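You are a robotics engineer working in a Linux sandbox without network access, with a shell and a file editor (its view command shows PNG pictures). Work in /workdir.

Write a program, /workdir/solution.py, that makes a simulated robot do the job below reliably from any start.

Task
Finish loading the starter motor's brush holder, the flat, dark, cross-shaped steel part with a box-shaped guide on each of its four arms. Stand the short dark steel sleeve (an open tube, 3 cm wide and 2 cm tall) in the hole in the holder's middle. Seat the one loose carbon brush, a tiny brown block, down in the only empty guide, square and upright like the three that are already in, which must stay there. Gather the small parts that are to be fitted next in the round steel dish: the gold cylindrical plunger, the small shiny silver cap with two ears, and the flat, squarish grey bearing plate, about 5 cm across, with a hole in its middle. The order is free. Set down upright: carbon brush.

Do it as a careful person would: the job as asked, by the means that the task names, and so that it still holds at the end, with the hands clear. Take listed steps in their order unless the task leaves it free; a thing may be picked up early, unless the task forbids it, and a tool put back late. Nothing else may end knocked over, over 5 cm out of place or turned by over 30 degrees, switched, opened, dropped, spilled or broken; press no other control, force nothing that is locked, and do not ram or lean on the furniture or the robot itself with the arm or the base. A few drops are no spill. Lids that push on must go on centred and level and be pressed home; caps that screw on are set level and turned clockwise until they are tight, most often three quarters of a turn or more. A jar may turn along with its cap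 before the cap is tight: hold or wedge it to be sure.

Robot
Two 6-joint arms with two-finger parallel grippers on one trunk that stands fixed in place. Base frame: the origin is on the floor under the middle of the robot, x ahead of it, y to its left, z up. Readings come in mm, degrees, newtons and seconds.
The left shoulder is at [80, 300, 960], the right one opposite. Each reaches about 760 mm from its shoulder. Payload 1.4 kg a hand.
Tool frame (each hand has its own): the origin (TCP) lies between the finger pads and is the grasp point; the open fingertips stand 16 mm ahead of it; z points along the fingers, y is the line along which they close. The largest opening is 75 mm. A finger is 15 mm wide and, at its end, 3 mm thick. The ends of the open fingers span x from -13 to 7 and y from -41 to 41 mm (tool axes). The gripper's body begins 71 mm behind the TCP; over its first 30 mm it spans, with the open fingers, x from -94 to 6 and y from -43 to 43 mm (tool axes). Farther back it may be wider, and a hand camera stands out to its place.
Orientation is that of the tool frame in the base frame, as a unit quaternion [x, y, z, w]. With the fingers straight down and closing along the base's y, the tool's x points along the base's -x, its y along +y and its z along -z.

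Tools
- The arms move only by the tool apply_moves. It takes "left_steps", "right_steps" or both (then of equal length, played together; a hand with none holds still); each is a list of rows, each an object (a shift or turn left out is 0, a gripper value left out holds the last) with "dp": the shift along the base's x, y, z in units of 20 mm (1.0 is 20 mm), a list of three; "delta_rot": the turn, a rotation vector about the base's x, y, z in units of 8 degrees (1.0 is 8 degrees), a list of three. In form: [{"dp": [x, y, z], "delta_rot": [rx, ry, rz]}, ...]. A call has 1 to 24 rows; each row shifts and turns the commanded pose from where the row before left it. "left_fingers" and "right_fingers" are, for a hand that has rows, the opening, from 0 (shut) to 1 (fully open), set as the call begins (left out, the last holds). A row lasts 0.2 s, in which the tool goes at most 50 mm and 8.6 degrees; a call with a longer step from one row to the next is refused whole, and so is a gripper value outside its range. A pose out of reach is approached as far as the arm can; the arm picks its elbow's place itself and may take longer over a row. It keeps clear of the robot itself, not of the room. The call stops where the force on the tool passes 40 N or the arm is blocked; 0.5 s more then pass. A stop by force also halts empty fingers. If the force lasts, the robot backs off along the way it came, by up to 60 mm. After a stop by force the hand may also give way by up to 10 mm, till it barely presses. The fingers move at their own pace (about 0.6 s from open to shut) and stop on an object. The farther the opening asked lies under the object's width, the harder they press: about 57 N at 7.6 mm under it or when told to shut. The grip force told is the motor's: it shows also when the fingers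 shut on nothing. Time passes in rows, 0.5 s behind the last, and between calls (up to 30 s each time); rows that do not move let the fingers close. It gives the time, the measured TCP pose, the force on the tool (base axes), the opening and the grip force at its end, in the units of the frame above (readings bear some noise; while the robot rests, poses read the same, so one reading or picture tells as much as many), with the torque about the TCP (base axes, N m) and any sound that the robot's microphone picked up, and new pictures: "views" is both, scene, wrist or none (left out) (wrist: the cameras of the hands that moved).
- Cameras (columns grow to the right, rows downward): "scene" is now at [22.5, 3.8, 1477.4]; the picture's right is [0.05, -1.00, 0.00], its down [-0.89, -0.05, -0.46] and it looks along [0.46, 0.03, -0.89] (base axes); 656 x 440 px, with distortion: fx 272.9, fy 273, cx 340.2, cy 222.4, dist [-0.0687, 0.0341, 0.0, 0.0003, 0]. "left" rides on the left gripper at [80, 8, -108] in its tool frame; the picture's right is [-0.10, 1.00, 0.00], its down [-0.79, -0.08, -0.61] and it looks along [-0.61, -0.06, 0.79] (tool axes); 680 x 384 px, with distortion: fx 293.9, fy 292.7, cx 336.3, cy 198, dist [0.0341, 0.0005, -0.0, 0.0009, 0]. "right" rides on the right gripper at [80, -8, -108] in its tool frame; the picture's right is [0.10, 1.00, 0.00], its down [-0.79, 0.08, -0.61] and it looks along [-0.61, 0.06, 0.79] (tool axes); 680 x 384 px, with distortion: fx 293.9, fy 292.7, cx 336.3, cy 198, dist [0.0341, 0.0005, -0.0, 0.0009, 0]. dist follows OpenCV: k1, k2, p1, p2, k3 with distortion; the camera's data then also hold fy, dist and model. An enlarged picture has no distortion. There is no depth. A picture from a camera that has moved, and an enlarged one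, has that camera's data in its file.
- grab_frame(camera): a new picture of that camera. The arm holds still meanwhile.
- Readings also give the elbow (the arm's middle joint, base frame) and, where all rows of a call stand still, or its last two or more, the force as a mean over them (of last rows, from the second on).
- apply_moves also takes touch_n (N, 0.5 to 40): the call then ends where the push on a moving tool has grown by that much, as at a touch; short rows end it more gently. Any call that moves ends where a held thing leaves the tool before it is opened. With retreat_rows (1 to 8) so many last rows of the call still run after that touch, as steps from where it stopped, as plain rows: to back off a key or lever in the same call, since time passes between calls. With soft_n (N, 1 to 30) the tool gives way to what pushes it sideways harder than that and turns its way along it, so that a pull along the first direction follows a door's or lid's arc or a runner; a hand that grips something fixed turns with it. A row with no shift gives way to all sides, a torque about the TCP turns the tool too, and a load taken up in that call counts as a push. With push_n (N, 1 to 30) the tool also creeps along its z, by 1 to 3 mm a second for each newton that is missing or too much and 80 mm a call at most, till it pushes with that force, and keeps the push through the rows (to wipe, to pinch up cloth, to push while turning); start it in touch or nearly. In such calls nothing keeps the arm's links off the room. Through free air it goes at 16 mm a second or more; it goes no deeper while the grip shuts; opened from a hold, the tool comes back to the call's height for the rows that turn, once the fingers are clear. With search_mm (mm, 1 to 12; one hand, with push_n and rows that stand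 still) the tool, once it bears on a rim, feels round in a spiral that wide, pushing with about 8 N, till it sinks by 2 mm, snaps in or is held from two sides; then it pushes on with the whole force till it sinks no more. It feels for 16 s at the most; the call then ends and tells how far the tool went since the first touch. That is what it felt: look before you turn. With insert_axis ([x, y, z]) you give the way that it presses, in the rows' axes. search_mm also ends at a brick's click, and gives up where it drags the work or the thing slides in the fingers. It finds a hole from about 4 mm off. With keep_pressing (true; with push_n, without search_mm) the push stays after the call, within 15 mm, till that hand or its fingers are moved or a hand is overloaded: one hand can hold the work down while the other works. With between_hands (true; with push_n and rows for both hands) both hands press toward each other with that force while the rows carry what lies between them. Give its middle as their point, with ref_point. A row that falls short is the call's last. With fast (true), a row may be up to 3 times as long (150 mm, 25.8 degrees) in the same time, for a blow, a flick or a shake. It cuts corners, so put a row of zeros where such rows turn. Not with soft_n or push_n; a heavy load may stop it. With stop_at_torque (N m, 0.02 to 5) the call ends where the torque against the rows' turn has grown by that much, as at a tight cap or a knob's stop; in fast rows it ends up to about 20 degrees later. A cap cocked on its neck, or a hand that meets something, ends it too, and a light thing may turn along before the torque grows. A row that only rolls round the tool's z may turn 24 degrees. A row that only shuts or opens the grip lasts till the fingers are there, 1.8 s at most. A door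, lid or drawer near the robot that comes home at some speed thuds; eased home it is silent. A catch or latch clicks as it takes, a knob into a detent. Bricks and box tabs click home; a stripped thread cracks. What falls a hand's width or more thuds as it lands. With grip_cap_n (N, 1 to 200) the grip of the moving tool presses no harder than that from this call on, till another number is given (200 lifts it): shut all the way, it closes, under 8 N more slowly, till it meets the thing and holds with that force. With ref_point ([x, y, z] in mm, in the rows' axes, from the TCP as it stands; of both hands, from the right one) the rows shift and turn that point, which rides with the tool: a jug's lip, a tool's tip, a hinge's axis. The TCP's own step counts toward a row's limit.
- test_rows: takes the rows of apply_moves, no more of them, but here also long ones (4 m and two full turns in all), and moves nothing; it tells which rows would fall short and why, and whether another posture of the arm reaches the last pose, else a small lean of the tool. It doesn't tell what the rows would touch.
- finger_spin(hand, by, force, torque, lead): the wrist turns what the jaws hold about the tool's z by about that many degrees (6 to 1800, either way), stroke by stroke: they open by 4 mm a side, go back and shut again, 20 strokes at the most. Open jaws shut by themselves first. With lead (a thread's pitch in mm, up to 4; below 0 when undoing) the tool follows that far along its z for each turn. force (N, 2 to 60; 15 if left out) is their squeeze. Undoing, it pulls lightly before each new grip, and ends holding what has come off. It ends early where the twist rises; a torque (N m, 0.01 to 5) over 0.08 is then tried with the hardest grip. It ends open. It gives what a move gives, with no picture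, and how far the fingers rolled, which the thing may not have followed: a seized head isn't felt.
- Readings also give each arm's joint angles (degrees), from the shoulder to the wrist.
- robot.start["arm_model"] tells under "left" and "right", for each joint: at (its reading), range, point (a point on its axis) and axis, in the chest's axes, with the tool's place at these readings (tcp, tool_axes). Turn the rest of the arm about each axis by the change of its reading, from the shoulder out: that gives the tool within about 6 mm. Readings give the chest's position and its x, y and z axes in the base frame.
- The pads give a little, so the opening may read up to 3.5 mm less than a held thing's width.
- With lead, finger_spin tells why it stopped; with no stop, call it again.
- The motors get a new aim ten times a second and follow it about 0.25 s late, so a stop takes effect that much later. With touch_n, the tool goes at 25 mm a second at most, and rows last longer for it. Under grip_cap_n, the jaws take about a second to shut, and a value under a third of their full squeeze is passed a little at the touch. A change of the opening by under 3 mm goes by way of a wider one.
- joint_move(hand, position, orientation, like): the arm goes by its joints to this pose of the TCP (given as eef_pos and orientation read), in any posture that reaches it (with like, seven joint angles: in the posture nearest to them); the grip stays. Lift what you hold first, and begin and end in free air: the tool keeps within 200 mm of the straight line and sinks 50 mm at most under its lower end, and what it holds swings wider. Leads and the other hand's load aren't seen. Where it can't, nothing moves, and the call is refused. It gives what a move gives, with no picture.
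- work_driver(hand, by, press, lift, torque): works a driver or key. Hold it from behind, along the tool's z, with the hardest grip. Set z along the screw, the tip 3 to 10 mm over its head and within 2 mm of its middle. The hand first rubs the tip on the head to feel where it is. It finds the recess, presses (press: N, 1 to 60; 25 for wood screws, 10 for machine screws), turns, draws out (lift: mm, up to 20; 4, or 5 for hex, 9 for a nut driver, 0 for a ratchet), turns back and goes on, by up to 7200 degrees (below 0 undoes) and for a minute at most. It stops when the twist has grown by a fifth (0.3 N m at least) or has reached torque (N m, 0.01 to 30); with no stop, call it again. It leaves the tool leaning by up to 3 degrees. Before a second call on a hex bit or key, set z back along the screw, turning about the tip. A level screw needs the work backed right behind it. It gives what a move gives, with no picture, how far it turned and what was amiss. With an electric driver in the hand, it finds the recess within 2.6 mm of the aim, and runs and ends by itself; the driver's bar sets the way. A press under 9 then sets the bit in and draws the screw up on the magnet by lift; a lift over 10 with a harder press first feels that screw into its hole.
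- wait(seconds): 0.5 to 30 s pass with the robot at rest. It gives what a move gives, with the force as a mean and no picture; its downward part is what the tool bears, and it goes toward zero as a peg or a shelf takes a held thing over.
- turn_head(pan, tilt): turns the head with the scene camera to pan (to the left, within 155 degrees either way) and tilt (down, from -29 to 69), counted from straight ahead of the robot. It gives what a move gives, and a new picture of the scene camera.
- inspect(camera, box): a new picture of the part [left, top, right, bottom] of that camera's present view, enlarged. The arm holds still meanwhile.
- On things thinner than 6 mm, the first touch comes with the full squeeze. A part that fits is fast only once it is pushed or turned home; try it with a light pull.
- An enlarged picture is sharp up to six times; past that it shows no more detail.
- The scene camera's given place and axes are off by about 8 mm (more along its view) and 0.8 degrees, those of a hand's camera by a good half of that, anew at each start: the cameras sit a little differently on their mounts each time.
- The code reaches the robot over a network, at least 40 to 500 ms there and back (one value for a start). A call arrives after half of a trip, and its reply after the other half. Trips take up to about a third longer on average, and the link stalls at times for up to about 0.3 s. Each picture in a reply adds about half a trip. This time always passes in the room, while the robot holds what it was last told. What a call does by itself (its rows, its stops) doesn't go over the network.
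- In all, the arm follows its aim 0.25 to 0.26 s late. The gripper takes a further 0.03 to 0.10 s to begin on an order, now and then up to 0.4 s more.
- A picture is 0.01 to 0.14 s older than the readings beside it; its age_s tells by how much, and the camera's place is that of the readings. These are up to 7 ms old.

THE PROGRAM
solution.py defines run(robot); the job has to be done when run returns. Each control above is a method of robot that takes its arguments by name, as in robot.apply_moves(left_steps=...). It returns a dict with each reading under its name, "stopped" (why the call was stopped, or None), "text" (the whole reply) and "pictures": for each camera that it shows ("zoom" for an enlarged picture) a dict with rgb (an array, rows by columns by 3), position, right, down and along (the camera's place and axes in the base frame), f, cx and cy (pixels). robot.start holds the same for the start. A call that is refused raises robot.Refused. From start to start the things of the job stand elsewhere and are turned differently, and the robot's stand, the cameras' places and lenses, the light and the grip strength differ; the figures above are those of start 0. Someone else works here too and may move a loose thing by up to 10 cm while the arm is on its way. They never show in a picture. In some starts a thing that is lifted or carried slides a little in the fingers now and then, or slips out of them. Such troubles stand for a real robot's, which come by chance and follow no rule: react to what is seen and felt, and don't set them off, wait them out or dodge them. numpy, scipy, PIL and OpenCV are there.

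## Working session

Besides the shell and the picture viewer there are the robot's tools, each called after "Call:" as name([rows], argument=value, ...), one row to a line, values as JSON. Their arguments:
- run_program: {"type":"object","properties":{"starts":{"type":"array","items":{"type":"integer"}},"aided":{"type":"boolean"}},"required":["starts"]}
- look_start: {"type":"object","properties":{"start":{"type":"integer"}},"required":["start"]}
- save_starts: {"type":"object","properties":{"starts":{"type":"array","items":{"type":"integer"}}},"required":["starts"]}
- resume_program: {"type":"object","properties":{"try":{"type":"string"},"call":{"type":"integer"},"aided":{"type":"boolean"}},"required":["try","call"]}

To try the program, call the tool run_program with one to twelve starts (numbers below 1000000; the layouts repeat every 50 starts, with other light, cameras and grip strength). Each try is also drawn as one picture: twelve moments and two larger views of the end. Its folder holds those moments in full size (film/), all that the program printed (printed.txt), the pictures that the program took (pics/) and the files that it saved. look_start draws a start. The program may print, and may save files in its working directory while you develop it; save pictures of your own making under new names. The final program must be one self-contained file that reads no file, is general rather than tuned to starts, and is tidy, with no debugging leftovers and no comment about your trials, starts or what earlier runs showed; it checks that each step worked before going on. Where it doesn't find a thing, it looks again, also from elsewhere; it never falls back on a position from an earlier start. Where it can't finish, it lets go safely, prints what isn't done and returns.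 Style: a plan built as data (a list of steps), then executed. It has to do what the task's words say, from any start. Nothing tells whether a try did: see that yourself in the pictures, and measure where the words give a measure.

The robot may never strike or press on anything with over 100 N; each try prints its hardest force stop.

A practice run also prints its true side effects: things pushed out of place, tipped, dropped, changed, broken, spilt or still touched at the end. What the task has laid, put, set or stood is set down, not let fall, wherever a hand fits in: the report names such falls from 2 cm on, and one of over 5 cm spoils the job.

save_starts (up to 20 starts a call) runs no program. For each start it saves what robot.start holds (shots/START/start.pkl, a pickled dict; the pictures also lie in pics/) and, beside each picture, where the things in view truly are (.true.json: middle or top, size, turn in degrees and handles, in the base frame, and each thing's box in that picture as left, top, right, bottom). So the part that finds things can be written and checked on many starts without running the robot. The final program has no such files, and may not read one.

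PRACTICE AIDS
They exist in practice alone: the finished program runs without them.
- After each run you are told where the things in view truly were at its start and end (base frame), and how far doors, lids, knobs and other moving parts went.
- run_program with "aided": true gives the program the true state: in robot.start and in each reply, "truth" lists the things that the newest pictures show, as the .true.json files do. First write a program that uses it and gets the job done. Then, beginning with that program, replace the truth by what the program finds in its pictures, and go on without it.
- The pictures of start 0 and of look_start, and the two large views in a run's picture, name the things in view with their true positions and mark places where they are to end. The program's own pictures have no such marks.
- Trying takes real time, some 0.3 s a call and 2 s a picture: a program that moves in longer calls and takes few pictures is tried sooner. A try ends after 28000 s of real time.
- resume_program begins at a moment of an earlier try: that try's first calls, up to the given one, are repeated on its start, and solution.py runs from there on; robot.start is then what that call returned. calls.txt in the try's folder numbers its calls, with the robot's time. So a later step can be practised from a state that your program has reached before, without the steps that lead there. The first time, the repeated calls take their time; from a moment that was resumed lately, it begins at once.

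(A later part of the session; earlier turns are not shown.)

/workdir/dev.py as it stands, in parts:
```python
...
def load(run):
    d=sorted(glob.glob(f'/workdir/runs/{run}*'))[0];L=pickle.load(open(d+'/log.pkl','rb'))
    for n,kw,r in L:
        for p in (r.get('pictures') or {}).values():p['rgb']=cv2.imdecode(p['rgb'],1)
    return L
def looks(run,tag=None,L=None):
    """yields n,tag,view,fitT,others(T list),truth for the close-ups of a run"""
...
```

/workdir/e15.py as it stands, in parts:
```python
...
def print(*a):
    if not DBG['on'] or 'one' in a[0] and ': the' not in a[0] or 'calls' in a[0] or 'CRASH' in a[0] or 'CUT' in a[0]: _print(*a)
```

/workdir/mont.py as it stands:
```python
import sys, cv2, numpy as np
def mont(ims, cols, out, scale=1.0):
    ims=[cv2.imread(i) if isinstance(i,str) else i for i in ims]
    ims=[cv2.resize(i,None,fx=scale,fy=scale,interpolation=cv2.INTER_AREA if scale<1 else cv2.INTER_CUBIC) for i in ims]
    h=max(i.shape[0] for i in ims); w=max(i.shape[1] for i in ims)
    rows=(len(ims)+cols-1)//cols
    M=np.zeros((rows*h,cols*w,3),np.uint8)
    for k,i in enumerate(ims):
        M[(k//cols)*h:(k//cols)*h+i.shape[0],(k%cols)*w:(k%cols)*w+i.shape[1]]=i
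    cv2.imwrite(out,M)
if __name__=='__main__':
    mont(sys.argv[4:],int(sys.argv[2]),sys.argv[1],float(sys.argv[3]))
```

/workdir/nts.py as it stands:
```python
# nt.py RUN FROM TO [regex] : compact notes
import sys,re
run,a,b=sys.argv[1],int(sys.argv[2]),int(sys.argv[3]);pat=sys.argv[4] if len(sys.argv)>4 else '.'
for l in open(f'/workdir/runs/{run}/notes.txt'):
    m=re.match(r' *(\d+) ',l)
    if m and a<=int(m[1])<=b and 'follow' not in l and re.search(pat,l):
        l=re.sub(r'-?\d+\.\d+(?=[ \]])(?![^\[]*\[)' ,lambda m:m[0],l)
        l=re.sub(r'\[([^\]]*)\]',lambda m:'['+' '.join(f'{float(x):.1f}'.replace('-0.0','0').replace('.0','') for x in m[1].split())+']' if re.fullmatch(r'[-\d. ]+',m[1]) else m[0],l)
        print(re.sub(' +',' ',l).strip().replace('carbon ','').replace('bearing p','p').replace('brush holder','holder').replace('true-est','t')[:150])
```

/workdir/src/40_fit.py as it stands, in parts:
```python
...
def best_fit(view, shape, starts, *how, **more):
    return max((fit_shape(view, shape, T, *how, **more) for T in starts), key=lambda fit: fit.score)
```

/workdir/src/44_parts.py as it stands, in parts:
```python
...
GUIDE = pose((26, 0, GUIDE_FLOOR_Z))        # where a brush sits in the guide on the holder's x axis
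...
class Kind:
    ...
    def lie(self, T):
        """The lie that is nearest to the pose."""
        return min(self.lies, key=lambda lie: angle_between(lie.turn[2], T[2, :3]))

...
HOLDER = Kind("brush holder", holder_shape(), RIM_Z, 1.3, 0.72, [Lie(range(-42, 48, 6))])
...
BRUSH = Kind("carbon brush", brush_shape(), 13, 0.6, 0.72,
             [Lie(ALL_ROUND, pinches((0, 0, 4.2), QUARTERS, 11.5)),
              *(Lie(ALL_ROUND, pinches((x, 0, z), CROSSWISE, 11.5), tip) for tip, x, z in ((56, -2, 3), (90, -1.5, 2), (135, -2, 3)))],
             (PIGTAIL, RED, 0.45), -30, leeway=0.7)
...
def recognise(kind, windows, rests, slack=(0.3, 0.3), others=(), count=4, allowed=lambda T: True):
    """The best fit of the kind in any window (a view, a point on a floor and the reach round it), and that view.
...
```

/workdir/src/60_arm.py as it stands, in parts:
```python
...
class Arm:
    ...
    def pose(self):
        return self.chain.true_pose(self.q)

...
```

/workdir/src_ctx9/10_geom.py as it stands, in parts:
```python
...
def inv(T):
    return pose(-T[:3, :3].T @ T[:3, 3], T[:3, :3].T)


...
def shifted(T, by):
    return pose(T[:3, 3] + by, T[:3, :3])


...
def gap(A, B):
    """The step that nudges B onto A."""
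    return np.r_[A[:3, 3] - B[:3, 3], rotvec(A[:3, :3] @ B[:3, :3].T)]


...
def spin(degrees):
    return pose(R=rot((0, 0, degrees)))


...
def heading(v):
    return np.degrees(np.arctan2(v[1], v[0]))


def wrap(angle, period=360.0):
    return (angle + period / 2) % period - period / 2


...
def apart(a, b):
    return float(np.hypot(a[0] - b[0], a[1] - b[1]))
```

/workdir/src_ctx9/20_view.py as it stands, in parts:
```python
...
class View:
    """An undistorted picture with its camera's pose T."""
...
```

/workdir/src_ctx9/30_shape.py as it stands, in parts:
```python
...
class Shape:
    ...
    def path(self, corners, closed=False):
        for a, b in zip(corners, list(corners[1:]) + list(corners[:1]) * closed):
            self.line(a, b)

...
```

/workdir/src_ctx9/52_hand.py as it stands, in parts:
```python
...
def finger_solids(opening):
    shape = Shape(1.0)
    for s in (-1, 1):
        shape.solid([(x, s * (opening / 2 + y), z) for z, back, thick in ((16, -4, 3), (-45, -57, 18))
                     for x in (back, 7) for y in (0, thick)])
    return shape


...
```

Call:
run_program(starts=[102,105,108,115,116,117,118,119,120,121], aided=true)

```text
start 102: the program ran to its end; ended at 422 s after 211 calls; force stops 0; side effects: none; picture: runs/029_start102/film.png
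truly, at the start (base frame, mm): keeper sleeve middle [399.0, 19.0, 809.0], turned 72.0 degrees; bore of the brush holder top [520.0, -50.0, 800.0], turned -90.0 degrees; worn carbon brush middle [389.0, -127.0, 807.0], turned 125.0 degrees; right brush guide top [520.0, -76.0, 803.0], turned -90.0 degrees; solenoid plunger middle [398.0, 290.0, 809.0], turned -149.0 degrees; dish top [570.0, 150.0, 814.0], turned -90.0 degrees; shaft cap middle [559.0, 27.0, 807.0], turned -137.0 degrees; bearing plate middle [452.0, 400.0, 804.0], turned 44.0 degrees; steel parts dish middle [570.0, 150.0, 821.0], turned -90.0 degrees; carbon brush middle [495.0, -50.0, 810.0], turned -90.0 degrees; brush holder middle [520.0, -50.0, 806.0], turned -90.0 degrees; carbon brush middle [546.0, -50.0, 810.0], turned -90.0 degrees; carbon brush middle [520.0, -24.0, 810.0], turned -90.0 degrees; scrap of emery cloth middle [712.0, -115.0, 806.0], its own corners [[696.0, -72.0, 805.0], [692.0, -157.0, 807.0], [729.0, -158.0, 806.0], [732.0, -74.0, 807.0]], 94% lying open
truly, at the end (base frame, mm): keeper sleeve middle [520.0, -50.0, 809.0], turned 57.0 degrees; bore of the brush holder top [520.0, -50.0, 800.0], turned -90.0 degrees; worn carbon brush middle [520.0, -77.0, 810.0], turned 91.0 degrees; right brush guide top [520.0, -76.0, 803.0], turned -90.0 degrees; solenoid plunger middle [579.0, 183.0, 823.0], turned 164.0 degrees; dish top [570.0, 150.0, 814.0], turned -90.0 degrees; shaft cap middle [591.0, 126.0, 821.0], turned -122.0 degrees; bearing plate middle [541.0, 143.0, 818.0], turned 24.0 degrees; steel parts dish middle [570.0, 150.0, 821.0], turned -90.0 degrees
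truly, parts that move: tester switch turns from -18 (shut) to 18 (open) degrees: -17.9 at the start, -17.9 to -17.9 on the way, -17.9 at the end; centre plate turns from 0 (shut) to 360 (open) degrees: 0 at the start, 0 to 0 on the way, 0 at the end; spring coil slides from 0 (shut) to 5 (open) mm: 0 at the start, 0 to 0 on the way, 0 at the end
All steps are done.
211 calls 211 pics 115 wall 399 cpu 78 MB 360

start 105: the program ran to its end; ended at 384 s after 185 calls; force stops 0; side effects: none; picture: runs/029_start105/film.png
truly, at the start (base frame, mm): keeper sleeve middle [330.0, -40.0, 809.0], turned -110.0 degrees; bore of the brush holder top [470.0, -150.0, 800.0], turned -90.0 degrees; worn carbon brush middle [355.0, -339.0, 807.0], turned -4.0 degrees; right brush guide top [470.0, -176.0, 803.0], turned -90.0 degrees; solenoid plunger middle [355.0, 127.0, 809.0], turned -97.0 degrees; dish top [514.0, 2.0, 814.0], turned -180.0 degrees; shaft cap middle [549.0, -155.0, 807.0], turned -136.0 degrees; bearing plate middle [401.0, 248.0, 804.0], turned 175.0 degrees; steel parts dish middle [514.0, 2.0, 821.0], turned -180.0 degrees; carbon brush middle [445.0, -150.0, 810.0], turned -90.0 degrees; carbon brush middle [470.0, -124.0, 810.0], turned -90.0 degrees; brush holder middle [470.0, -150.0, 806.0], turned -90.0 degrees; carbon brush middle [496.0, -150.0, 810.0], turned -90.0 degrees; spotted rag middle [754.0, 140.0, 807.0], its own corners [[652.0, 250.0, 801.0], [653.0, 43.0, 801.0], [852.0, 52.0, 801.0], [861.0, 228.0, 801.0]], 74% lying open; taped carton middle [705.0, 13.0, 818.0], turned -89.0 degrees
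truly, at the end (base frame, mm): keeper sleeve middle [470.0, -151.0, 809.0], turned -125.0 degrees; bore of the brush holder top [470.0, -150.0, 800.0], turned -90.0 degrees; worn carbon brush middle [470.0, -176.0, 810.0], turned -90.0 degrees; right brush guide top [470.0, -176.0, 803.0], turned -90.0 degrees; solenoid plunger middle [534.0, 27.0, 823.0], turned -53.0 degrees; dish top [514.0, 2.0, 814.0], turned -180.0 degrees; shaft cap middle [529.0, -26.0, 821.0], turned -114.0 degrees; bearing plate middle [484.0, 1.0, 818.0], turned 167.0 degrees; steel parts dish middle [514.0, 2.0, 821.0], turned -180.0 degrees; carbon brush middle [444.0, -150.0, 810.0], turned -90.0 degrees; brush holder middle [470.0, -150.0, 806.0], turned -90.0 degrees
truly, parts that move: tester switch turns from -18 (shut) to 18 (open) degrees: -17.9 at the start, -17.9 to -17.9 on the way, -17.9 at the end; centre plate turns from 0 (shut) to 360 (open) degrees: 0 at the start, 0 to 0 on the way, 0 at the end; spring coil slides from 0 (shut) to 5 (open) mm: 0 at the start, 0 to 0 on the way, 0 at the end
All steps are done.
185 calls 185 pics 94 wall 333 cpu 60 MB 354

start 108: the program ran to its end; ended at 591 s after 310 calls; force stops 0; side effects: none; picture: runs/029_start108/film.png
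truly, at the start (base frame, mm): keeper sleeve middle [512.0, 149.0, 809.0], turned -175.0 degrees; bore of the brush holder top [570.0, -100.0, 800.0], turned -90.0 degrees; worn carbon brush middle [501.0, -315.0, 807.0], turned 3.0 degrees; right brush guide top [570.0, -126.0, 803.0], turned -90.0 degrees; solenoid plunger middle [452.0, 247.0, 809.0], turned -149.0 degrees; dish top [620.0, 100.0, 814.0], turned -90.0 degrees; shaft cap middle [668.0, -73.0, 807.0], turned 21.0 degrees; bearing plate middle [492.0, 330.0, 804.0], turned -84.0 degrees; steel parts dish middle [620.0, 100.0, 821.0], turned -90.0 degrees; carbon brush middle [545.0, -100.0, 810.0], turned -90.0 degrees; carbon brush middle [570.0, -75.0, 810.0], turned -90.0 degrees; brush holder middle [570.0, -100.0, 806.0], turned -90.0 degrees; carbon brush middle [596.0, -100.0, 810.0], turned -90.0 degrees
truly, at the end (base frame, mm): keeper sleeve middle [571.0, -100.0, 809.0], turned 137.0 degrees; bore of the brush holder top [571.0, -100.0, 800.0], turned -90.0 degrees; worn carbon brush middle [570.0, -126.0, 810.0], turned 89.0 degrees; right brush guide top [571.0, -125.0, 803.0], turned -90.0 degrees; solenoid plunger middle [631.0, 129.0, 823.0], turned 180.0 degrees; dish top [620.0, 100.0, 814.0], turned -90.0 degrees; shaft cap middle [643.0, 75.0, 821.0], turned -10.0 degrees; bearing plate middle [559.0, 180.0, 804.0], turned -11.0 degrees; steel parts dish middle [620.0, 100.0, 821.0], turned -90.0 degrees
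truly, parts that move: tester switch turns from -18 (shut) to 18 (open) degrees: -17.9 at the start, -17.9 to -17.9 on the way, -17.9 at the end; centre plate turns from 0 (shut) to 360 (open) degrees: 0 at the start, 0 to 0 on the way, 0 at the end; spring coil slides from 0 (shut) to 5 (open) mm: 0 at the start, 0 to 0 on the way, 0 at the end
lay the bearing plate in the dish: stopped in row 16 (left hand): the held thing left the tool; the commanded pose is now the measured one
lay the bearing plate in the dish: no hand gets at the bearing plate
lay the bearing plate in the dish: no hand gets at the bearing plate
lay the bearing plate in the dish: no hand gets at the bearing plate
Not done: lay the bearing plate in the dish
310 calls 310 pics 167 wall 483 cpu 104 MB 384

start 115: the program ran to its end; ended at 389 s after 188 calls; force stops 0; side effects: none; picture: runs/029_start115/film.png
truly, at the start (base frame, mm): keeper sleeve middle [485.0, -16.0, 809.0], turned -178.0 degrees; bore of the brush holder top [470.0, -100.0, 800.0], turned -90.0 degrees; right brush guide top [470.0, -126.0, 803.0], turned -90.0 degrees; solenoid plunger middle [351.0, 133.0, 809.0], turned 50.0 degrees; dish top [497.0, 116.0, 814.0], turned 173.0 degrees; shaft cap middle [543.0, -83.0, 807.0], turned 141.0 degrees; bearing plate middle [376.0, 287.0, 804.0], turned 159.0 degrees; steel parts dish middle [497.0, 116.0, 821.0], turned 173.0 degrees; carbon brush middle [445.0, -100.0, 810.0], turned -90.0 degrees; carbon brush middle [470.0, -74.0, 810.0], turned -90.0 degrees; brush holder middle [470.0, -100.0, 806.0], turned -90.0 degrees; carbon brush middle [496.0, -100.0, 810.0], turned -90.0 degrees
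truly, at the end (base frame, mm): keeper sleeve middle [471.0, -100.0, 809.0], turned 34.0 degrees; bore of the brush holder top [470.0, -101.0, 800.0], turned -89.0 degrees; worn carbon brush middle [470.0, -127.0, 810.0], turned -89.0 degrees; right brush guide top [470.0, -126.0, 803.0], turned -89.0 degrees; solenoid plunger middle [509.0, 144.0, 823.0], turned -2.0 degrees; dish top [497.0, 116.0, 814.0], turned 173.0 degrees; shaft cap middle [516.0, 93.0, 821.0], turned 170.0 degrees; bearing plate middle [467.0, 111.0, 818.0], turned 158.0 degrees; steel parts dish middle [497.0, 116.0, 821.0], turned 173.0 degrees
truly, parts that move: tester switch turns from -18 (shut) to 18 (open) degrees: -17.9 at the start, -17.9 to -17.9 on the way, -17.9 at the end; centre plate turns from 0 (shut) to 360 (open) degrees: 0 at the start, 0 to 0 on the way, 0 at the end; shift fork turns from 0 (shut) to 22 (open) degrees: -0 at the start, -0 to -0 on the way, -0 at the end; drive pinion slides from 0 (shut) to 15 (open) mm: -0 at the start, -0 to -0 on the way, -0 at the end; spring coil slides from 0 (shut) to 5 (open) mm: 0 at the start, 0 to 0 on the way, 0 at the end
All steps are done.
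188 calls 188 pics 97 wall 339 cpu 56 MB 358

start 116: the program ran to its end; ended at 481 s after 236 calls; force stops 0; side effects: none; picture: runs/029_start116/film.png
truly, at the start (base frame, mm): keeper sleeve middle [411.0, 5.0, 809.0], turned -106.0 degrees; bore of the brush holder top [470.0, -150.0, 800.0], turned -90.0 degrees; worn carbon brush middle [542.0, -195.0, 807.0], turned -121.0 degrees; right brush guide top [470.0, -176.0, 803.0], turned -90.0 degrees; solenoid plunger middle [342.0, 217.0, 809.0], turned 141.0 degrees; dish top [520.0, 50.0, 814.0], turned -90.0 degrees; shaft cap middle [590.0, -94.0, 807.0], turned 75.0 degrees; bearing plate middle [439.0, 192.0, 804.0], turned -79.0 degrees; steel parts dish middle [520.0, 50.0, 821.0], turned -90.0 degrees; carbon brush middle [445.0, -150.0, 810.0], turned -90.0 degrees; carbon brush middle [470.0, -124.0, 810.0], turned -90.0 degrees; brush holder middle [470.0, -150.0, 806.0], turned -90.0 degrees; carbon brush middle [496.0, -150.0, 810.0], turned -90.0 degrees; tester switch middle [668.0, 482.0, 824.0], turned to -17.9 degrees (shut -18.0, open 18.0)
truly, at the end (base frame, mm): keeper sleeve middle [469.0, -151.0, 809.0], turned -115.0 degrees; bore of the brush holder top [470.0, -150.0, 800.0], turned -90.0 degrees; worn carbon brush middle [471.0, -174.0, 810.0], turned -91.0 degrees; right brush guide top [470.0, -176.0, 803.0], turned -90.0 degrees; solenoid plunger middle [533.0, 79.0, 823.0], turned -27.0 degrees; dish top [520.0, 50.0, 814.0], turned -90.0 degrees; shaft cap middle [538.0, 24.0, 821.0], turned 105.0 degrees; bearing plate middle [493.0, 45.0, 818.0], turned -87.0 degrees; steel parts dish middle [520.0, 50.0, 821.0], turned -90.0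 degrees; carbon brush middle [444.0, -150.0, 810.0], turned -90.0 degrees; brush holder middle [470.0, -150.0, 806.0], turned -90.0 degrees
truly, parts that move: tester switch turns from -18 (shut) to 18 (open) degrees: -17.9 at the start, -17.9 to -17.9 on the way, -17.9 at the end; spring coil slides from 0 (shut) to 5 (open) mm: 0 at the start, 0 to 0 on the way, 0 at the end; centre plate turns from 0 (shut) to 360 (open) degrees: 0 at the start, 0 to 0 on the way, 0 at the end; shift fork turns from 0 (shut) to 22 (open) degrees: -0 at the start, -0 to -0 on the way, -0 at the end; drive pinion slides from 0 (shut) to 15 (open) mm: -0 at the start, -0 to -0 on the way, -0 at the end
seat the carbon brush in the empty guide: the carbon brush is not where it should be
seat the carbon brush in the empty guide: no hand gets at the carbon brush
All steps are done.
236 calls 236 pics 122 wall 422 cpu 89 MB 365

start 117: the program ran to its end; ended at 457 s after 212 calls; force stops 0; side effects: none; picture: runs/029_start117/film.png
truly, at the start (base frame, mm): keeper sleeve middle [434.0, 23.0, 809.0], turned 22.0 degrees; bore of the brush holder top [570.0, -50.0, 800.0], turned -90.0 degrees; worn carbon brush middle [450.0, -49.0, 807.0], turned 150.0 degrees; right brush guide top [570.0, -76.0, 803.0], turned -90.0 degrees; solenoid plunger middle [451.0, 189.0, 809.0], turned -82.0 degrees; dish top [602.0, 172.0, 814.0], turned -171.0 degrees; shaft cap middle [666.0, -19.0, 807.0], turned 21.0 degrees; steel parts dish middle [602.0, 172.0, 821.0], turned -171.0 degrees; carbon brush middle [545.0, -50.0, 810.0], turned -90.0 degrees; brush holder middle [570.0, -50.0, 806.0], turned -90.0 degrees; carbon brush middle [596.0, -50.0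, 810.0], turned -90.0 degrees; carbon brush middle [570.0, -24.0, 810.0], turned -90.0 degrees; scrap of emery cloth middle [762.0, -115.0, 806.0], its own corners [[746.0, -72.0, 805.0], [742.0, -157.0, 807.0], [779.0, -158.0, 806.0], [782.0, -74.0, 807.0]], 94% lying open
truly, at the end (base frame, mm): keeper sleeve middle [569.0, -50.0, 809.0], turned 22.0 degrees; bore of the brush holder top [570.0, -50.0, 800.0], turned -90.0 degrees; worn carbon brush middle [569.0, -76.0, 810.0], turned -90.0 degrees; right brush guide top [570.0, -76.0, 803.0], turned -90.0 degrees; solenoid plunger middle [612.0, 204.0, 823.0], turned -14.0 degrees; dish top [602.0, 172.0, 814.0], turned -171.0 degrees; shaft cap middle [627.0, 157.0, 821.0], turned 18.0 degrees; bearing plate middle [574.0, 162.0, 818.0], turned 6.0 degrees; steel parts dish middle [602.0, 172.0, 821.0], turned -171.0 degrees
truly, parts that move: tester switch turns from -18 (shut) to 18 (open) degrees: -17.9 at the start, -17.9 to -17.9 on the way, -17.9 at the end; spring coil slides from 0 (shut) to 5 (open) mm: 0 at the start, 0 to 0 on the way, 0 at the end; centre plate turns from 0 (shut) to 360 (open) degrees: 0 at the start, 0 to 0 on the way, 0 at the end; shift fork turns from 0 (shut) to 22 (open) degrees: -0 at the start, -0 to -0 on the way, -0 at the end; drive pinion slides from 0 (shut) to 15 (open) mm: -0 at the start, -0 to -0 on the way, -0 at the end
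All steps are done.
212 calls 212 pics 104 wall 371 cpu 63 MB 359

start 118: the program ran to its end; ended at 425 s after 204 calls; force stops 0; side effects: none; picture: runs/029_start118/film.png
truly, at the start (base frame, mm): keeper sleeve middle [413.0, -26.0, 809.0], turned -71.0 degrees; bore of the brush holder top [520.0, -100.0, 800.0], turned -90.0 degrees; worn carbon brush middle [531.0, -265.0, 807.0], turned 68.0 degrees; right brush guide top [520.0, -126.0, 803.0], turned -90.0 degrees; solenoid plunger middle [455.0, 169.0, 809.0], turned -84.0 degrees; dish top [570.0, 100.0, 814.0], turned -90.0 degrees; shaft cap middle [623.0, -135.0, 807.0], turned 18.0 degrees; bearing plate middle [510.0, 353.0, 804.0], turned -17.0 degrees; steel parts dish middle [570.0, 100.0, 821.0], turned -90.0 degrees; carbon brush middle [495.0, -100.0, 810.0], turned -90.0 degrees; brush holder middle [520.0, -100.0, 806.0], turned -90.0 degrees; carbon brush middle [520.0, -74.0, 810.0], turned -90.0 degrees; scrap of emery cloth middle [712.0, -165.0, 806.0], its own corners [[696.0, -122.0, 805.0], [692.0, -207.0, 807.0], [729.0, -208.0, 806.0], [732.0, -124.0, 807.0]], 94% lying open; starter armature middle [791.0, -60.0, 834.0], turned -131.0 degrees
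truly, at the end (base frame, mm): keeper sleeve middle [520.0, -100.0, 809.0], turned -88.0 degrees; bore of the brush holder top [520.0, -100.0, 800.0], turned -90.0 degrees; worn carbon brush middle [519.0, -126.0, 810.0], turned 90.0 degrees; right brush guide top [520.0, -125.0, 803.0], turned -90.0 degrees; solenoid plunger middle [580.0, 131.0, 823.0], turned -21.0 degrees; dish top [570.0, 100.0, 814.0], turned -90.0 degrees; shaft cap middle [594.0, 77.0, 821.0], turned 50.0 degrees; bearing plate middle [544.0, 92.0, 818.0], turned -81.0 degrees; steel parts dish middle [570.0, 100.0, 821.0], turned -90.0 degrees
truly, parts that move: tester switch turns from -18 (shut) to 18 (open) degrees: -17.9 at the start, -17.9 to -17.9 on the way, -17.9 at the end; centre plate turns from 0 (shut) to 360 (open) degrees: 0 at the start, 0 to 0 on the way, 0 at the end; growler switch turns from -18 (shut) to 18 (open) degrees: -17.9 at the start, -17.9 to -17.9 on the way, -17.9 at the end; spring coil slides from 0 (shut) to 5 (open) mm: 0 at the start, 0 to 0 on the way, 0 at the end; shift fork turns from 0 (shut) to 22 (open) degrees: -0 at the start, -0 to -0 on the way, -0 at the end; drive pinion slides from 0 (shut) to 15 (open) mm: -0 at the start, -0 to -0 on the way, -0 at the end
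lay the bearing plate in the dish: the bearing plate is not where it should be
All steps are done.
204 calls 204 pics 103 wall 374 cpu 70 MB 360

start 119: the program ran to its end; ended at 447 s after 236 calls; force stops 0; side effects: none; picture: runs/029_start119/film.png
truly, at the start (base frame, mm): keeper sleeve middle [358.0, 95.0, 809.0], turned 76.0 degrees; bore of the brush holder top [470.0, -50.0, 800.0], turned -90.0 degrees; worn carbon brush middle [323.0, -134.0, 807.0], turned 95.0 degrees; right brush guide top [470.0, -76.0, 803.0], turned -90.0 degrees; solenoid plunger middle [361.0, 198.0, 809.0], turned -82.0 degrees; dish top [520.0, 150.0, 814.0], turned -90.0 degrees; shaft cap middle [444.0, 26.0, 807.0], turned -100.0 degrees; bearing plate middle [504.0, 284.0, 804.0], turned -57.0 degrees; steel parts dish middle [520.0, 150.0, 821.0], turned -90.0 degrees; carbon brush middle [445.0, -50.0, 810.0], turned -90.0 degrees; brush holder middle [470.0, -50.0, 806.0], turned -90.0 degrees; carbon brush middle [496.0, -50.0, 810.0], turned -90.0 degrees; carbon brush middle [470.0, -24.0, 810.0], turned -90.0 degrees; scrap of emery cloth middle [662.0, -115.0, 806.0], its own corners [[646.0, -72.0, 805.0], [642.0, -157.0, 807.0], [679.0, -158.0, 806.0], [682.0, -74.0, 807.0]], 94% lying open; green screwdriver middle [755.0, -256.0, 814.0], turned -156.0 degrees; starter armature middle [741.0, -10.0, 834.0], turned -131.0 degrees
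truly, at the end (base frame, mm): keeper sleeve middle [470.0, -50.0, 809.0], turned 46.0 degrees; bore of the brush holder top [470.0, -50.0, 800.0], turned -90.0 degrees; worn carbon brush middle [469.0, -75.0, 810.0], turned 89.0 degrees; right brush guide top [470.0, -76.0, 803.0], turned -90.0 degrees; solenoid plunger middle [361.0, 198.0, 809.0], turned -82.0 degrees; dish top [458.0, 173.0, 814.0], turned -89.0 degrees; shaft cap middle [478.0, 150.0, 821.0], turned -107.0 degrees; bearing plate middle [428.0, 165.0, 818.0], turned -58.0 degrees; steel parts dish middle [458.0, 173.0, 821.0], turned -89.0 degrees
truly, parts that move: tester switch turns from -18 (shut) to 18 (open) degrees: -17.9 at the start, -17.9 to -17.9 on the way, -17.9 at the end; centre plate turns from 0 (shut) to 360 (open) degrees: 0 at the start, 0 to 0 on the way, 0 at the end; spring coil slides from 0 (shut) to 5 (open) mm: 0 at the start, 0 to 0 on the way, 0 at the end
lay the bearing plate in the dish: the dish is not where it should be
lay the plunger in the dish: no hand gets at the plunger
lay the plunger in the dish: no hand gets at the plunger
lay the plunger in the dish: no hand gets at the plunger
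Not done: lay the plunger in the dish
236 calls 236 pics 144 wall 426 cpu 94 MB 374

start 120: the program ran to its end; ended at 420 s after 194 calls; force stops 0; side effects: none; picture: runs/029_start120/film.png
truly, at the start (base frame, mm): keeper sleeve middle [416.0, -39.0, 809.0], turned -93.0 degrees; bore of the brush holder top [520.0, -100.0, 800.0], turned -90.0 degrees; worn carbon brush middle [545.0, -189.0, 807.0], turned 86.0 degrees; right brush guide top [520.0, -126.0, 803.0], turned -90.0 degrees; solenoid plunger middle [361.0, 182.0, 809.0], turned -72.0 degrees; dish top [570.0, 100.0, 814.0], turned -90.0 degrees; shaft cap middle [611.0, -155.0, 807.0], turned 22.0 degrees; bearing plate middle [442.0, 250.0, 804.0], turned 91.0 degrees; steel parts dish middle [570.0, 100.0, 821.0], turned -90.0 degrees; carbon brush middle [495.0, -100.0, 810.0], turned -90.0 degrees; carbon brush middle [520.0, -75.0, 810.0], turned -90.0 degrees; brush holder middle [520.0, -100.0, 806.0], turned -90.0 degrees; carbon brush middle [546.0, -100.0, 810.0], turned -90.0 degrees
truly, at the end (base frame, mm): keeper sleeve middle [520.0, -100.0, 809.0], turned -111.0 degrees; bore of the brush holder top [520.0, -100.0, 800.0], turned -90.0 degrees; worn carbon brush middle [519.0, -125.0, 810.0], turned 90.0 degrees; right brush guide top [520.0, -126.0, 803.0], turned -90.0 degrees; solenoid plunger middle [583.0, 129.0, 823.0], turned -21.0 degrees; dish top [570.0, 100.0, 814.0], turned -90.0 degrees; shaft cap middle [589.0, 78.0, 821.0], turned 70.0 degrees; bearing plate middle [540.0, 95.0, 818.0], turned 179.0 degrees; steel parts dish middle [570.0, 100.0, 821.0], turned -90.0 degrees
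truly, parts that move: tester switch turns from -18 (shut) to 18 (open) degrees: -17.9 at the start, -17.9 to -17.9 on the way, -17.9 at the end; spring coil slides from 0 (shut) to 5 (open) mm: 0 at the start, 0 to 0 on the way, 0 at the end; centre plate turns from 0 (shut) to 360 (open) degrees: 0 at the start, 0 to 0 on the way, 0 at the end
All steps are done.
194 calls 194 pics 97 wall 347 cpu 63 MB 358

start 121: the program ran to its end; ended at 376 s after 183 calls; force stops 0; side effects: none; picture: runs/029_start121/film.png
truly, at the start (base frame, mm): keeper sleeve middle [398.0, -52.0, 809.0], turned 153.0 degrees; bore of the brush holder top [520.0, -50.0, 800.0], turned -90.0 degrees; worn carbon brush middle [377.0, -218.0, 807.0], turned 74.0 degrees; right brush guide top [520.0, -76.0, 803.0], turned -90.0 degrees; solenoid plunger middle [370.0, 277.0, 809.0], turned -52.0 degrees; dish top [600.0, 250.0, 814.0], turned 85.0 degrees; shaft cap middle [623.0, -26.0, 807.0], turned 69.0 degrees; bearing plate middle [557.0, 390.0, 804.0], turned -110.0 degrees; steel parts dish middle [600.0, 250.0, 821.0], turned 85.0 degrees; carbon brush middle [495.0, -50.0, 810.0], turned -90.0 degrees; brush holder middle [520.0, -50.0, 806.0], turned -90.0 degrees; carbon brush middle [546.0, -50.0, 810.0], turned -90.0 degrees; carbon brush middle [520.0, -24.0, 810.0], turned -90.0 degrees; scrap of emery cloth middle [712.0, -115.0, 806.0], its own corners [[696.0, -72.0, 805.0], [692.0, -157.0, 807.0], [729.0, -158.0, 806.0], [732.0, -74.0, 807.0]], 94% lying open
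truly, at the end (base frame, mm): keeper sleeve middle [520.0, -50.0, 809.0], turned 156.0 degrees; bore of the brush holder top [520.0, -50.0, 800.0], turned -90.0 degrees; worn carbon brush middle [520.0, -76.0, 810.0], turned 91.0 degrees; right brush guide top [520.0, -76.0, 803.0], turned -90.0 degrees; solenoid plunger middle [604.0, 280.0, 823.0], turned -24.0 degrees; dish top [600.0, 250.0, 814.0], turned 85.0 degrees; shaft cap middle [624.0, 236.0, 821.0], turned 73.0 degrees; bearing plate middle [574.0, 236.0, 818.0], turned -63.0 degrees; steel parts dish middle [600.0, 250.0, 821.0], turned 85.0 degrees
truly, parts that move: tester switch turns from -18 (shut) to 18 (open) degrees: -17.9 at the start, -17.9 to -17.9 on the way, -17.9 at the end; growler switch turns from -18 (shut) to 18 (open) degrees: -17.9 at the start, -17.9 to -17.9 on the way, -17.9 at the end; centre plate turns from 0 (shut) to 360 (open) degrees: 0 at the start, 0 to 0 on the way, 0 at the end; drive pinion slides from 0 (shut) to 15 (open) mm: -0 at the start, -0 to -0 on the way, -0 at the end; spring coil slides from 0 (shut) to 5 (open) mm: 0 at the start, 0 to 0 on the way, 0 at the end; shift fork turns from 0 (shut) to 22 (open) degrees: -0 at the start, -0 to -0 on the way, -0 at the end
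All steps are done.
183 calls 183 pics 94 wall 345 cpu 64 MB 348
```

```bash
cd /workdir; python nts.py 029_start116 120 190 'SETB|sight brush|search|test|route|off seat' | cut -c1-160 | tail -22; N=$(grep -m1 SETBACK runs/029_start116/notes.txt | cut -c1-3); python mont.py v/a.jpg 2 0.6 runs/029_start116/o${N}_*.jpg $(ls runs/029_start116/o*_carbon_brush.jpg | grep -v -e held -e search | tail -1) $(ls runs/029_start108/o*search_0*plate.jpg runs/029_start108/o*_bearing_plate.jpg| tail -1) $(ls runs/029_start119/film/* | tail -1)
```

```text
127 test plunger [-0.9 31.2 11.7 0 -0.3 -0.9]
127 route brush 1.92 right lean 20 closing 148 holder [26 0 3] 0
146 sight holder 0.66 [0.4 -0.7 0.1 0.2 0.1 0] | t [-10.6 -4.7 -0.1 0.4]
151 sight holder 0.68 [-0.2 0.3 -0.1 0 0 0] | t [-10.4 -5 0 0.4]
151 off seat [0.7 -0.4 18.2 0 -0.1 -0.1]
152 off seat [-0.1 1.2 5.5 0.3 0.2 -0.2]
155 sight holder 0.69 [0 0 0 0 0 0] | t [-10.3 -5 0 0.4]
155 off seat [0.1 1.1 5.5 0.2 1.3 -0.1]
159 sight holder 0.72 [-0.1 -0.1 0.1 0 0 0] | t [-10.3 -4.9 -0.2 0.4]
160 SETBACK seat the brush in the empty guide the brush is not where it should be
175 search brush [481.4 -171.4 803] 0 0.58 [481.6 -169 803.2] | t [-10.6 -5 -0.2 0.8]
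176 search brush [481.4 -171.4 803] 24 0.53 [481 -168.7 813.5] LIE3 | t [-10 -5.3 -10.5 89.6]
177 test brush [24.2 -6.6 8.6 -69 69 69.5]
177 route brush 2.73 right lean 20 closing 89 [386.8 -149.4 805.4] -60
181 SETBACK seat the brush in the empty guide no hand gets at the brushls: cannot access 'runs/029_start108/o*search_0*plate.jpg': No such file or directory
```

View /workdir/v/a.jpg

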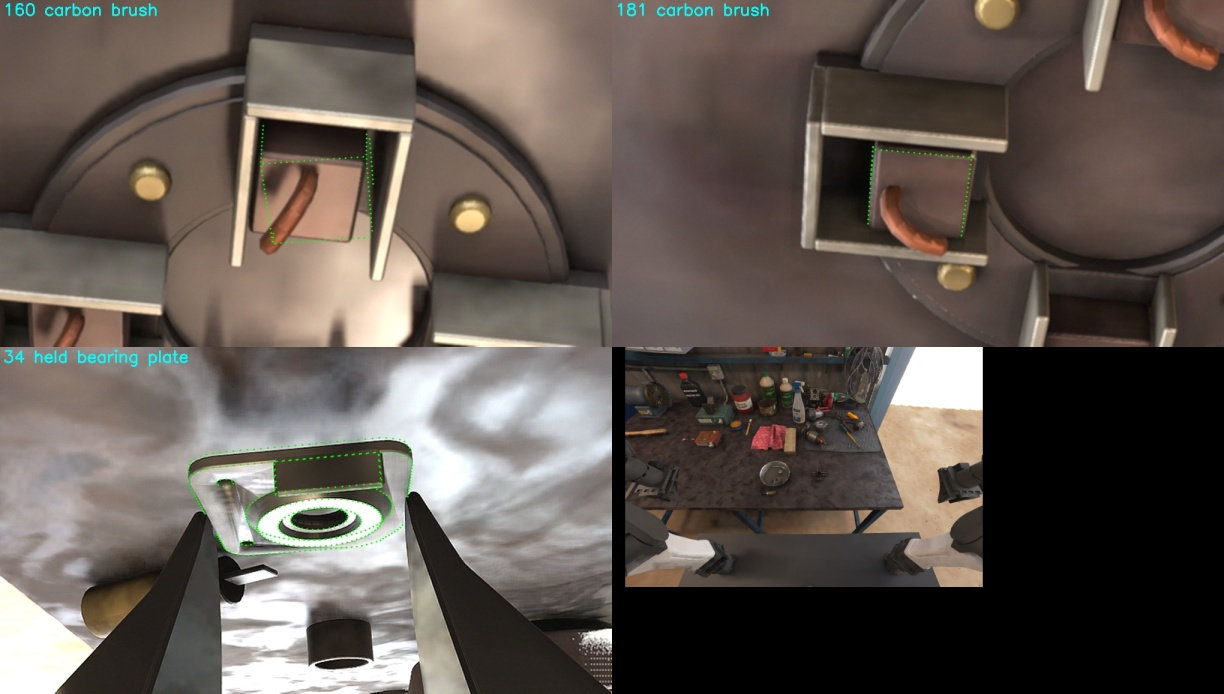

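```bash
cd /workdir && python nts.py 029_start116 158 182 'sight carbon|search' | cut -c1-160; cat > t56.py <<'EOF'
# scores of the result looks at a seated brush, old runs
from dev import *
import sys
for d in sorted(glob.glob('runs/02[04679]_*')+glob.glob('runs/028*')):
    if not os.path.exists(d+'/views.pkl'): continue
    run=d[5:];H=None
    for n,tg,v,T,oth,tr in looks(run):
        if tg=='brush holder': H=T
        t=tr.get('worn carbon brush')
        if tg=='carbon brush' and H is not None and t and abs(t['centre'][2]-810)<1 and t.get('tilt',0)<5 and apart(T[:3,3],H[:3,3])<34:
            pickle.dump((run,n,v.rgb,v.K,v.T,v.width,T,oth,H,t,tr['brush holder']),open(f'/tmp/sb_{run}_{n}.pkl','wb'))
EOF
python t56.py; ls /tmp/sb_* | wc -l
```

```text
160 sight brush 0.36 [-1.6 2.6 0.2 0 0.1 12.4] | t [-8.8 -5.2 -0.3 -12.8]
175 search brush [481.4 -171.4 803] 0 0.58 [481.6 -169 803.2] | t [-10.6 -5 -0.2 0.8]
176 sight brush 0.61 [-8.2 0.3 5.4 70.7 68.1 70.5] LIE2 | t [-2.4 -5.3 -5.6 -91.2]
176 search brush [481.4 -171.4 803] 24 0.53 [481 -168.7 813.5] LIE3 | t [-10 -5.3 -10.5 89.6]
177 sight brush 0.6 [-7.6 0 -4.8 0.7 -71.1 1.9] LIE2 | t [-2.5 -5.3 -5.7 -105.4]
181 sight brush 0.77 [8.1 0.2 -5.5 -69 -68.8 -68.8] | t [-10.4 -5.4 -0.1 -1.4]
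50
```

```bash
cd /workdir && cat > t57.py <<'EOF'
from dev import *
k=BRUSH;rows=[]
for f in sorted(glob.glob('/tmp/sb_*.pkl')):
    run,n,rgb,K,VT,w,T0,oth,H,t,th=pickle.load(open(f,'rb'))
    v=View(dict(rgb=rgb,f=K[0,0],fy=K[1,1],cx=K[0,2],cy=K[1,2],right=VT[:3,0],down=VT[:3,1],along=VT[:3,2],position=VT[:3,3]))
    others=[(finger_solids(w),oth[0]),(HOLDER.shape,H)]
    P=H@GUIDE@spin(0 if abs(wrap(t['yaw']-th['yaw']))<90 else 180);out=[]
    def rep(fit):
        m=gap(inv(H)@fit.T,inv(H)@P);return f"{fit.score:.2f} {k.lies.index(k.lie(fit.T))} {m[0]:4.1f} {m[1]:4.1f} {m[2]:4.1f} {wrap(m[5],90):5.1f}"
    for lies in (k.lies[:1],k.lies):
        rests=[shifted(P,-P[:3,3]),*k.rests(lies,heading(P[:3,0]))]
        fit,_=recognise(k,[(v,P[:3,3],5)],rests,(1.5,1),others,4*len(lies));out.append(rep(fit))
    fit=best_fit(v,k.shape,[P@pose((x,y,0)) for x in(-2,-1,0,1,2) for y in (-.7,0,.7)],(5,5,1.5,1,1,3),.6*np.array([1.2,1,.7,.5]),others);out.append(rep(fit))
    print(run,n,*out,sep=' | ')
EOF
python t57.py
```

```text
020_start50 | 207 | 0.73 0 -1.4 -0.9  0.5   1.1 | 0.73 0 -1.4 -0.9  0.5   1.1 | 0.76 0 -1.6 -0.9  0.8   0.8
020_start61 | 130 | 0.78 0 -0.3  0.8  0.1   0.3 | 0.78 0 -0.3  0.8  0.1   0.3 | 0.87 0 -0.3  0.8  0.1   0.2
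020_start63 | 135 | 0.54 0  0.0  0.4 -0.2   1.8 | 0.61 3 -0.0  2.4  9.0  42.4 | 0.89 0  0.0  0.3  0.3   0.9
020_start64 | 214 | 0.73 0 -0.7 -0.6  0.7   0.6 | 0.73 0 -0.7 -0.6  0.7   0.6 | 0.73 0 -0.7 -0.6  0.7   0.6
020_start66 | 135 | 0.74 0  0.3 -0.8  0.2  -0.2 | 0.74 0  0.3 -0.8  0.2  -0.2 | 0.80 0  0.3 -0.8  0.2  -0.2
020_start77 | 177 | 0.79 0  2.1  1.4 -0.2  -0.3 | 0.79 0  2.1  1.4 -0.2  -0.3 | 0.79 0  1.8  0.8  0.5   0.3
024_start52 | 147 | 0.75 0  0.6  0.8 -0.2   0.1 | 0.75 0  0.6  0.8 -0.2   0.1 | 0.87 0  0.3  0.8  0.2   0.0
024_start53 | 182 | 0.73 0 -1.1 -0.7 -0.3   2.4 | 0.73 0 -1.1 -0.7 -0.3   2.4 | 0.73 0 -1.0 -0.7 -0.3   2.0
024_start55 | 617 | 0.71 0 -2.0  1.4  0.4   0.5 | 0.71 0 -2.0  1.4  0.4   0.5 | 0.71 0 -2.1  0.9  0.6   0.2
024_start55 | 633 | 0.79 0 -0.3  1.2 -0.4   0.5 | 0.79 0 -0.3  1.2 -0.4   0.5 | 0.70 0 -0.3  0.8 -0.5   0.5
024_start56 | 158 | 0.73 0 -0.8 -0.7  0.7   1.0 | 0.73 0 -0.8 -0.7  0.7   1.0 | 0.73 0 -0.8 -0.7  0.7   0.9
024_start58 | 207 | 0.82 0 -0.8 -0.6 -0.0  -0.6 | 0.82 0 -0.8 -0.6 -0.0  -0.6 | 0.87 0 -0.9 -0.0 -0.0  -0.4
024_start59 | 207 | 0.76 0 -0.2  1.3  0.2   1.3 | 0.76 0 -0.2  1.3  0.2   1.3 | 0.69 0  0.2  1.3 -0.1   0.2
024_start60 | 160 | 0.87 0 -0.7  1.0 -0.0   0.3 | 0.87 0 -0.7  1.0 -0.0   0.3 | 0.87 0 -0.7  1.0 -0.0   0.3
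024_start62 | 130 | 0.61 0 -0.5  0.6  0.2   0.6 | 0.61 0 -0.5  0.6  0.2   0.6 | 0.70 0 -0.5  0.6  0.2   0.5
024_start68 | 145 | 0.85 0 -0.6 -0.9  0.0   0.2 | 0.85 0 -0.6 -0.9  0.0   0.2 | 0.89 0 -0.6 -0.5 -0.0   0.9
024_start69 | 130 | 0.70 0 -1.3  0.0  0.6  -0.6 | 0.70 0 -1.3  0.0  0.6  -0.6 | 0.85 0 -1.3  0.5  0.3   0.3
026_start74 | 253 | 0.77 0 -1.0  0.9  0.2   0.1 | 0.77 0 -1.0  0.9  0.2   0.1 | 0.87 0 -1.0  0.9  0.2   0.1
026_start75 | 276 | 0.70 0 -0.6  0.0  0.1  -0.9 | 0.70 0 -0.6  0.0  0.1  -0.9 | 0.77 0 -0.6  0.8  0.0   0.3
026_start79 | 230 | 0.83 0 -0.4  0.3  0.4  -0.3 | 0.83 0 -0.4  0.3  0.4  -0.3 | 0.85 0 -0.4  0.9  0.2   0.4
027_start100 | 177 | 0.75 0 -1.6 -0.5  0.6  -0.1 | 0.75 0 -1.6 -0.5  0.6  -0.1 | 0.75 0 -1.6 -0.5  0.6  -0.1
027_start101 | 182 | 0.91 0 -0.0  1.4 -0.1   0.5 | 0.91 0 -0.0  1.4 -0.1   0.5 | 0.78 0 -0.0  0.9  0.2  -0.2
027_start103 | 140 | 0.75 0 -1.6 -0.4  0.8   0.4 | 0.75 0 -1.6 -0.4  0.8   0.4 | 0.75 0 -1.6 -0.4  0.8   0.4
027_start104 | 132 | 0.87 0 -1.0  0.7 -0.3   0.6 | 0.87 0 -1.0  0.7 -0.3   0.6 | 0.88 0 -1.0  0.7 -0.4   0.5
027_start104 | 148 | 0.02 0 -3.8 -1.5 -0.0   0.3 | 0.86 0 -0.9  0.8  0.1   0.9 | 0.87 0 -0.9  0.8  0.1   0.8
027_start104 | 149 | 0.01 0 -3.8 -1.8 -0.0   0.3 | 0.86 0 -0.8  0.8  0.1   0.8 | 0.87 0 -0.8  0.8  0.1   0.7
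027_start106 | 157 | 0.77 0 -0.7 -0.4  0.3   0.2 | 0.77 0 -0.7 -0.4  0.3   0.2 | 0.77 0 -0.7 -0.3  0.3   0.2
027_start107 | 181 | 0.77 0 -0.4 -0.2  0.4  -0.7 | 0.77 0 -0.4 -0.2  0.4  -0.7 | 0.81 0 -0.3 -0.2  0.4  -0.4
027_start109 | 159 | 0.80 0  0.1  1.0 -0.3   1.2 | 0.80 0  0.1  1.0 -0.3   1.2 | 0.79 0  0.1  1.0 -0.4   1.0
027_start110 | 154 | 0.74 0  0.3  0.9  0.3   0.8 | 0.74 0  0.3  0.9  0.3   0.8 | 0.79 0  0.3  0.9  0.2   0.8
027_start111 | 129 | 0.81 0 -0.5 -0.6  0.3  -1.0 | 0.81 0 -0.5 -0.6  0.3  -1.0 | 0.85 0 -0.5 -0.1  0.3   0.3
028_start102 | 231 | 0.94 0  0.6  0.3 -0.3  -0.1 | 0.94 0  0.6  0.3 -0.3  -0.1 | 0.94 0  0.6  0.3 -0.3  -0.0
028_start108 | 231 | 0.85 0 -1.6 -0.9  0.2   0.1 | 0.85 0 -1.6 -0.9  0.2   0.1 | 0.89 0 -1.6 -0.4  0.1   0.7
028_start112 | 93 | 0.03 0 -3.5 -1.4  0.0   0.3 | 0.76 0 -0.3  0.1  0.1   0.8 | 0.82 0 -0.3  0.6  0.1   0.7
028_start113 | 265 | 0.79 0 -0.3 -0.3  0.2  -0.1 | 0.79 0 -0.3 -0.3  0.2  -0.1 | 0.79 0 -0.3 -0.3  0.2  -0.1
028_start114 | 119 | 0.75 0 -0.7  0.0 -0.0  -0.2 | 0.75 0 -0.7  0.0 -0.0  -0.2 | 0.82 0 -0.7  0.5 -0.3   0.3
028_start114 | 120 | 0.74 0 -0.6  0.0  0.0  -0.3 | 0.74 0 -0.6  0.0  0.0  -0.3 | 0.81 0 -0.6  0.5 -0.3   0.2
029_start102 | 132 | 0.88 0  1.5  0.0 -0.3   2.1 | 0.88 0  1.5  0.0 -0.3   2.1 | 0.87 0  1.4  0.0 -0.4   1.3
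029_start105 | 141 | 0.76 0 -0.5 -0.2  0.5   0.7 | 0.76 0 -0.5 -0.2  0.5   0.7 | 0.76 0 -0.5 -0.2  0.5   0.6
029_start108 | 189 | 0.88 0  0.7 -0.7  0.1  -0.7 | 0.88 0  0.7 -0.7  0.1  -0.7 | 0.90 0  0.7 -0.2 -0.1  -0.1
029_start115 | 144 | 0.81 0  0.3 -0.5  0.1  -0.3 | 0.81 0  0.3 -0.5  0.1  -0.3 | 0.86 0  0.3  0.0 -0.3   0.3
029_start116 | 160 | 0.70 0 -2.2  1.2 -0.1   0.1 | 0.70 0 -2.2  1.2 -0.1   0.1 | 0.76 0 -2.4  0.8 -0.2   0.2
029_start116 | 176 | 0.71 0 -2.0  1.8 -0.0  -0.0 | 0.71 0 -2.0  1.8 -0.0  -0.0 | 0.67 0 -2.1 -0.9 -0.1  -0.1
029_start116 | 177 | 0.71 0 -2.1  1.8  0.0   0.1 | 0.71 0 -2.1  1.8  0.0   0.1 | 0.67 0 -2.2 -0.8 -0.0   0.0
029_start116 | 181 | 0.77 0 -2.6  1.5 -0.3   0.6 | 0.77 0 -2.6  1.5 -0.3   0.6 | 0.77 0 -2.6  1.5 -0.2   0.5
029_start117 | 166 | 0.68 0 -0.2 -0.6  0.1   3.8 | 0.68 0 -0.2 -0.6  0.1   3.8 | 0.76 0 -0.0 -0.4 -0.1   0.6
029_start118 | 159 | 0.86 0  0.1 -1.0  0.1  -0.5 | 0.86 0  0.1 -1.0  0.1  -0.5 | 0.88 0  0.1 -0.5 -0.0   0.2
029_start119 | 156 | 0.86 0 -1.0 -0.9  0.1  -0.6 | 0.86 0 -1.0 -0.9  0.1  -0.6 | 0.85 0 -1.0 -0.9  0.1  -0.5
029_start120 | 142 | 0.82 0 -0.5 -0.9  0.1  -0.1 | 0.82 0 -0.5 -0.9  0.1  -0.1 | 0.87 0 -0.5 -0.5  0.0   0.2
029_start121 | 138 | 0.90 0 -0.1  0.9 -0.3   1.5 | 0.90 0 -0.1  0.9 -0.3   1.5 | 0.89 0 -0.1  0.9 -0.2   1.4
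```

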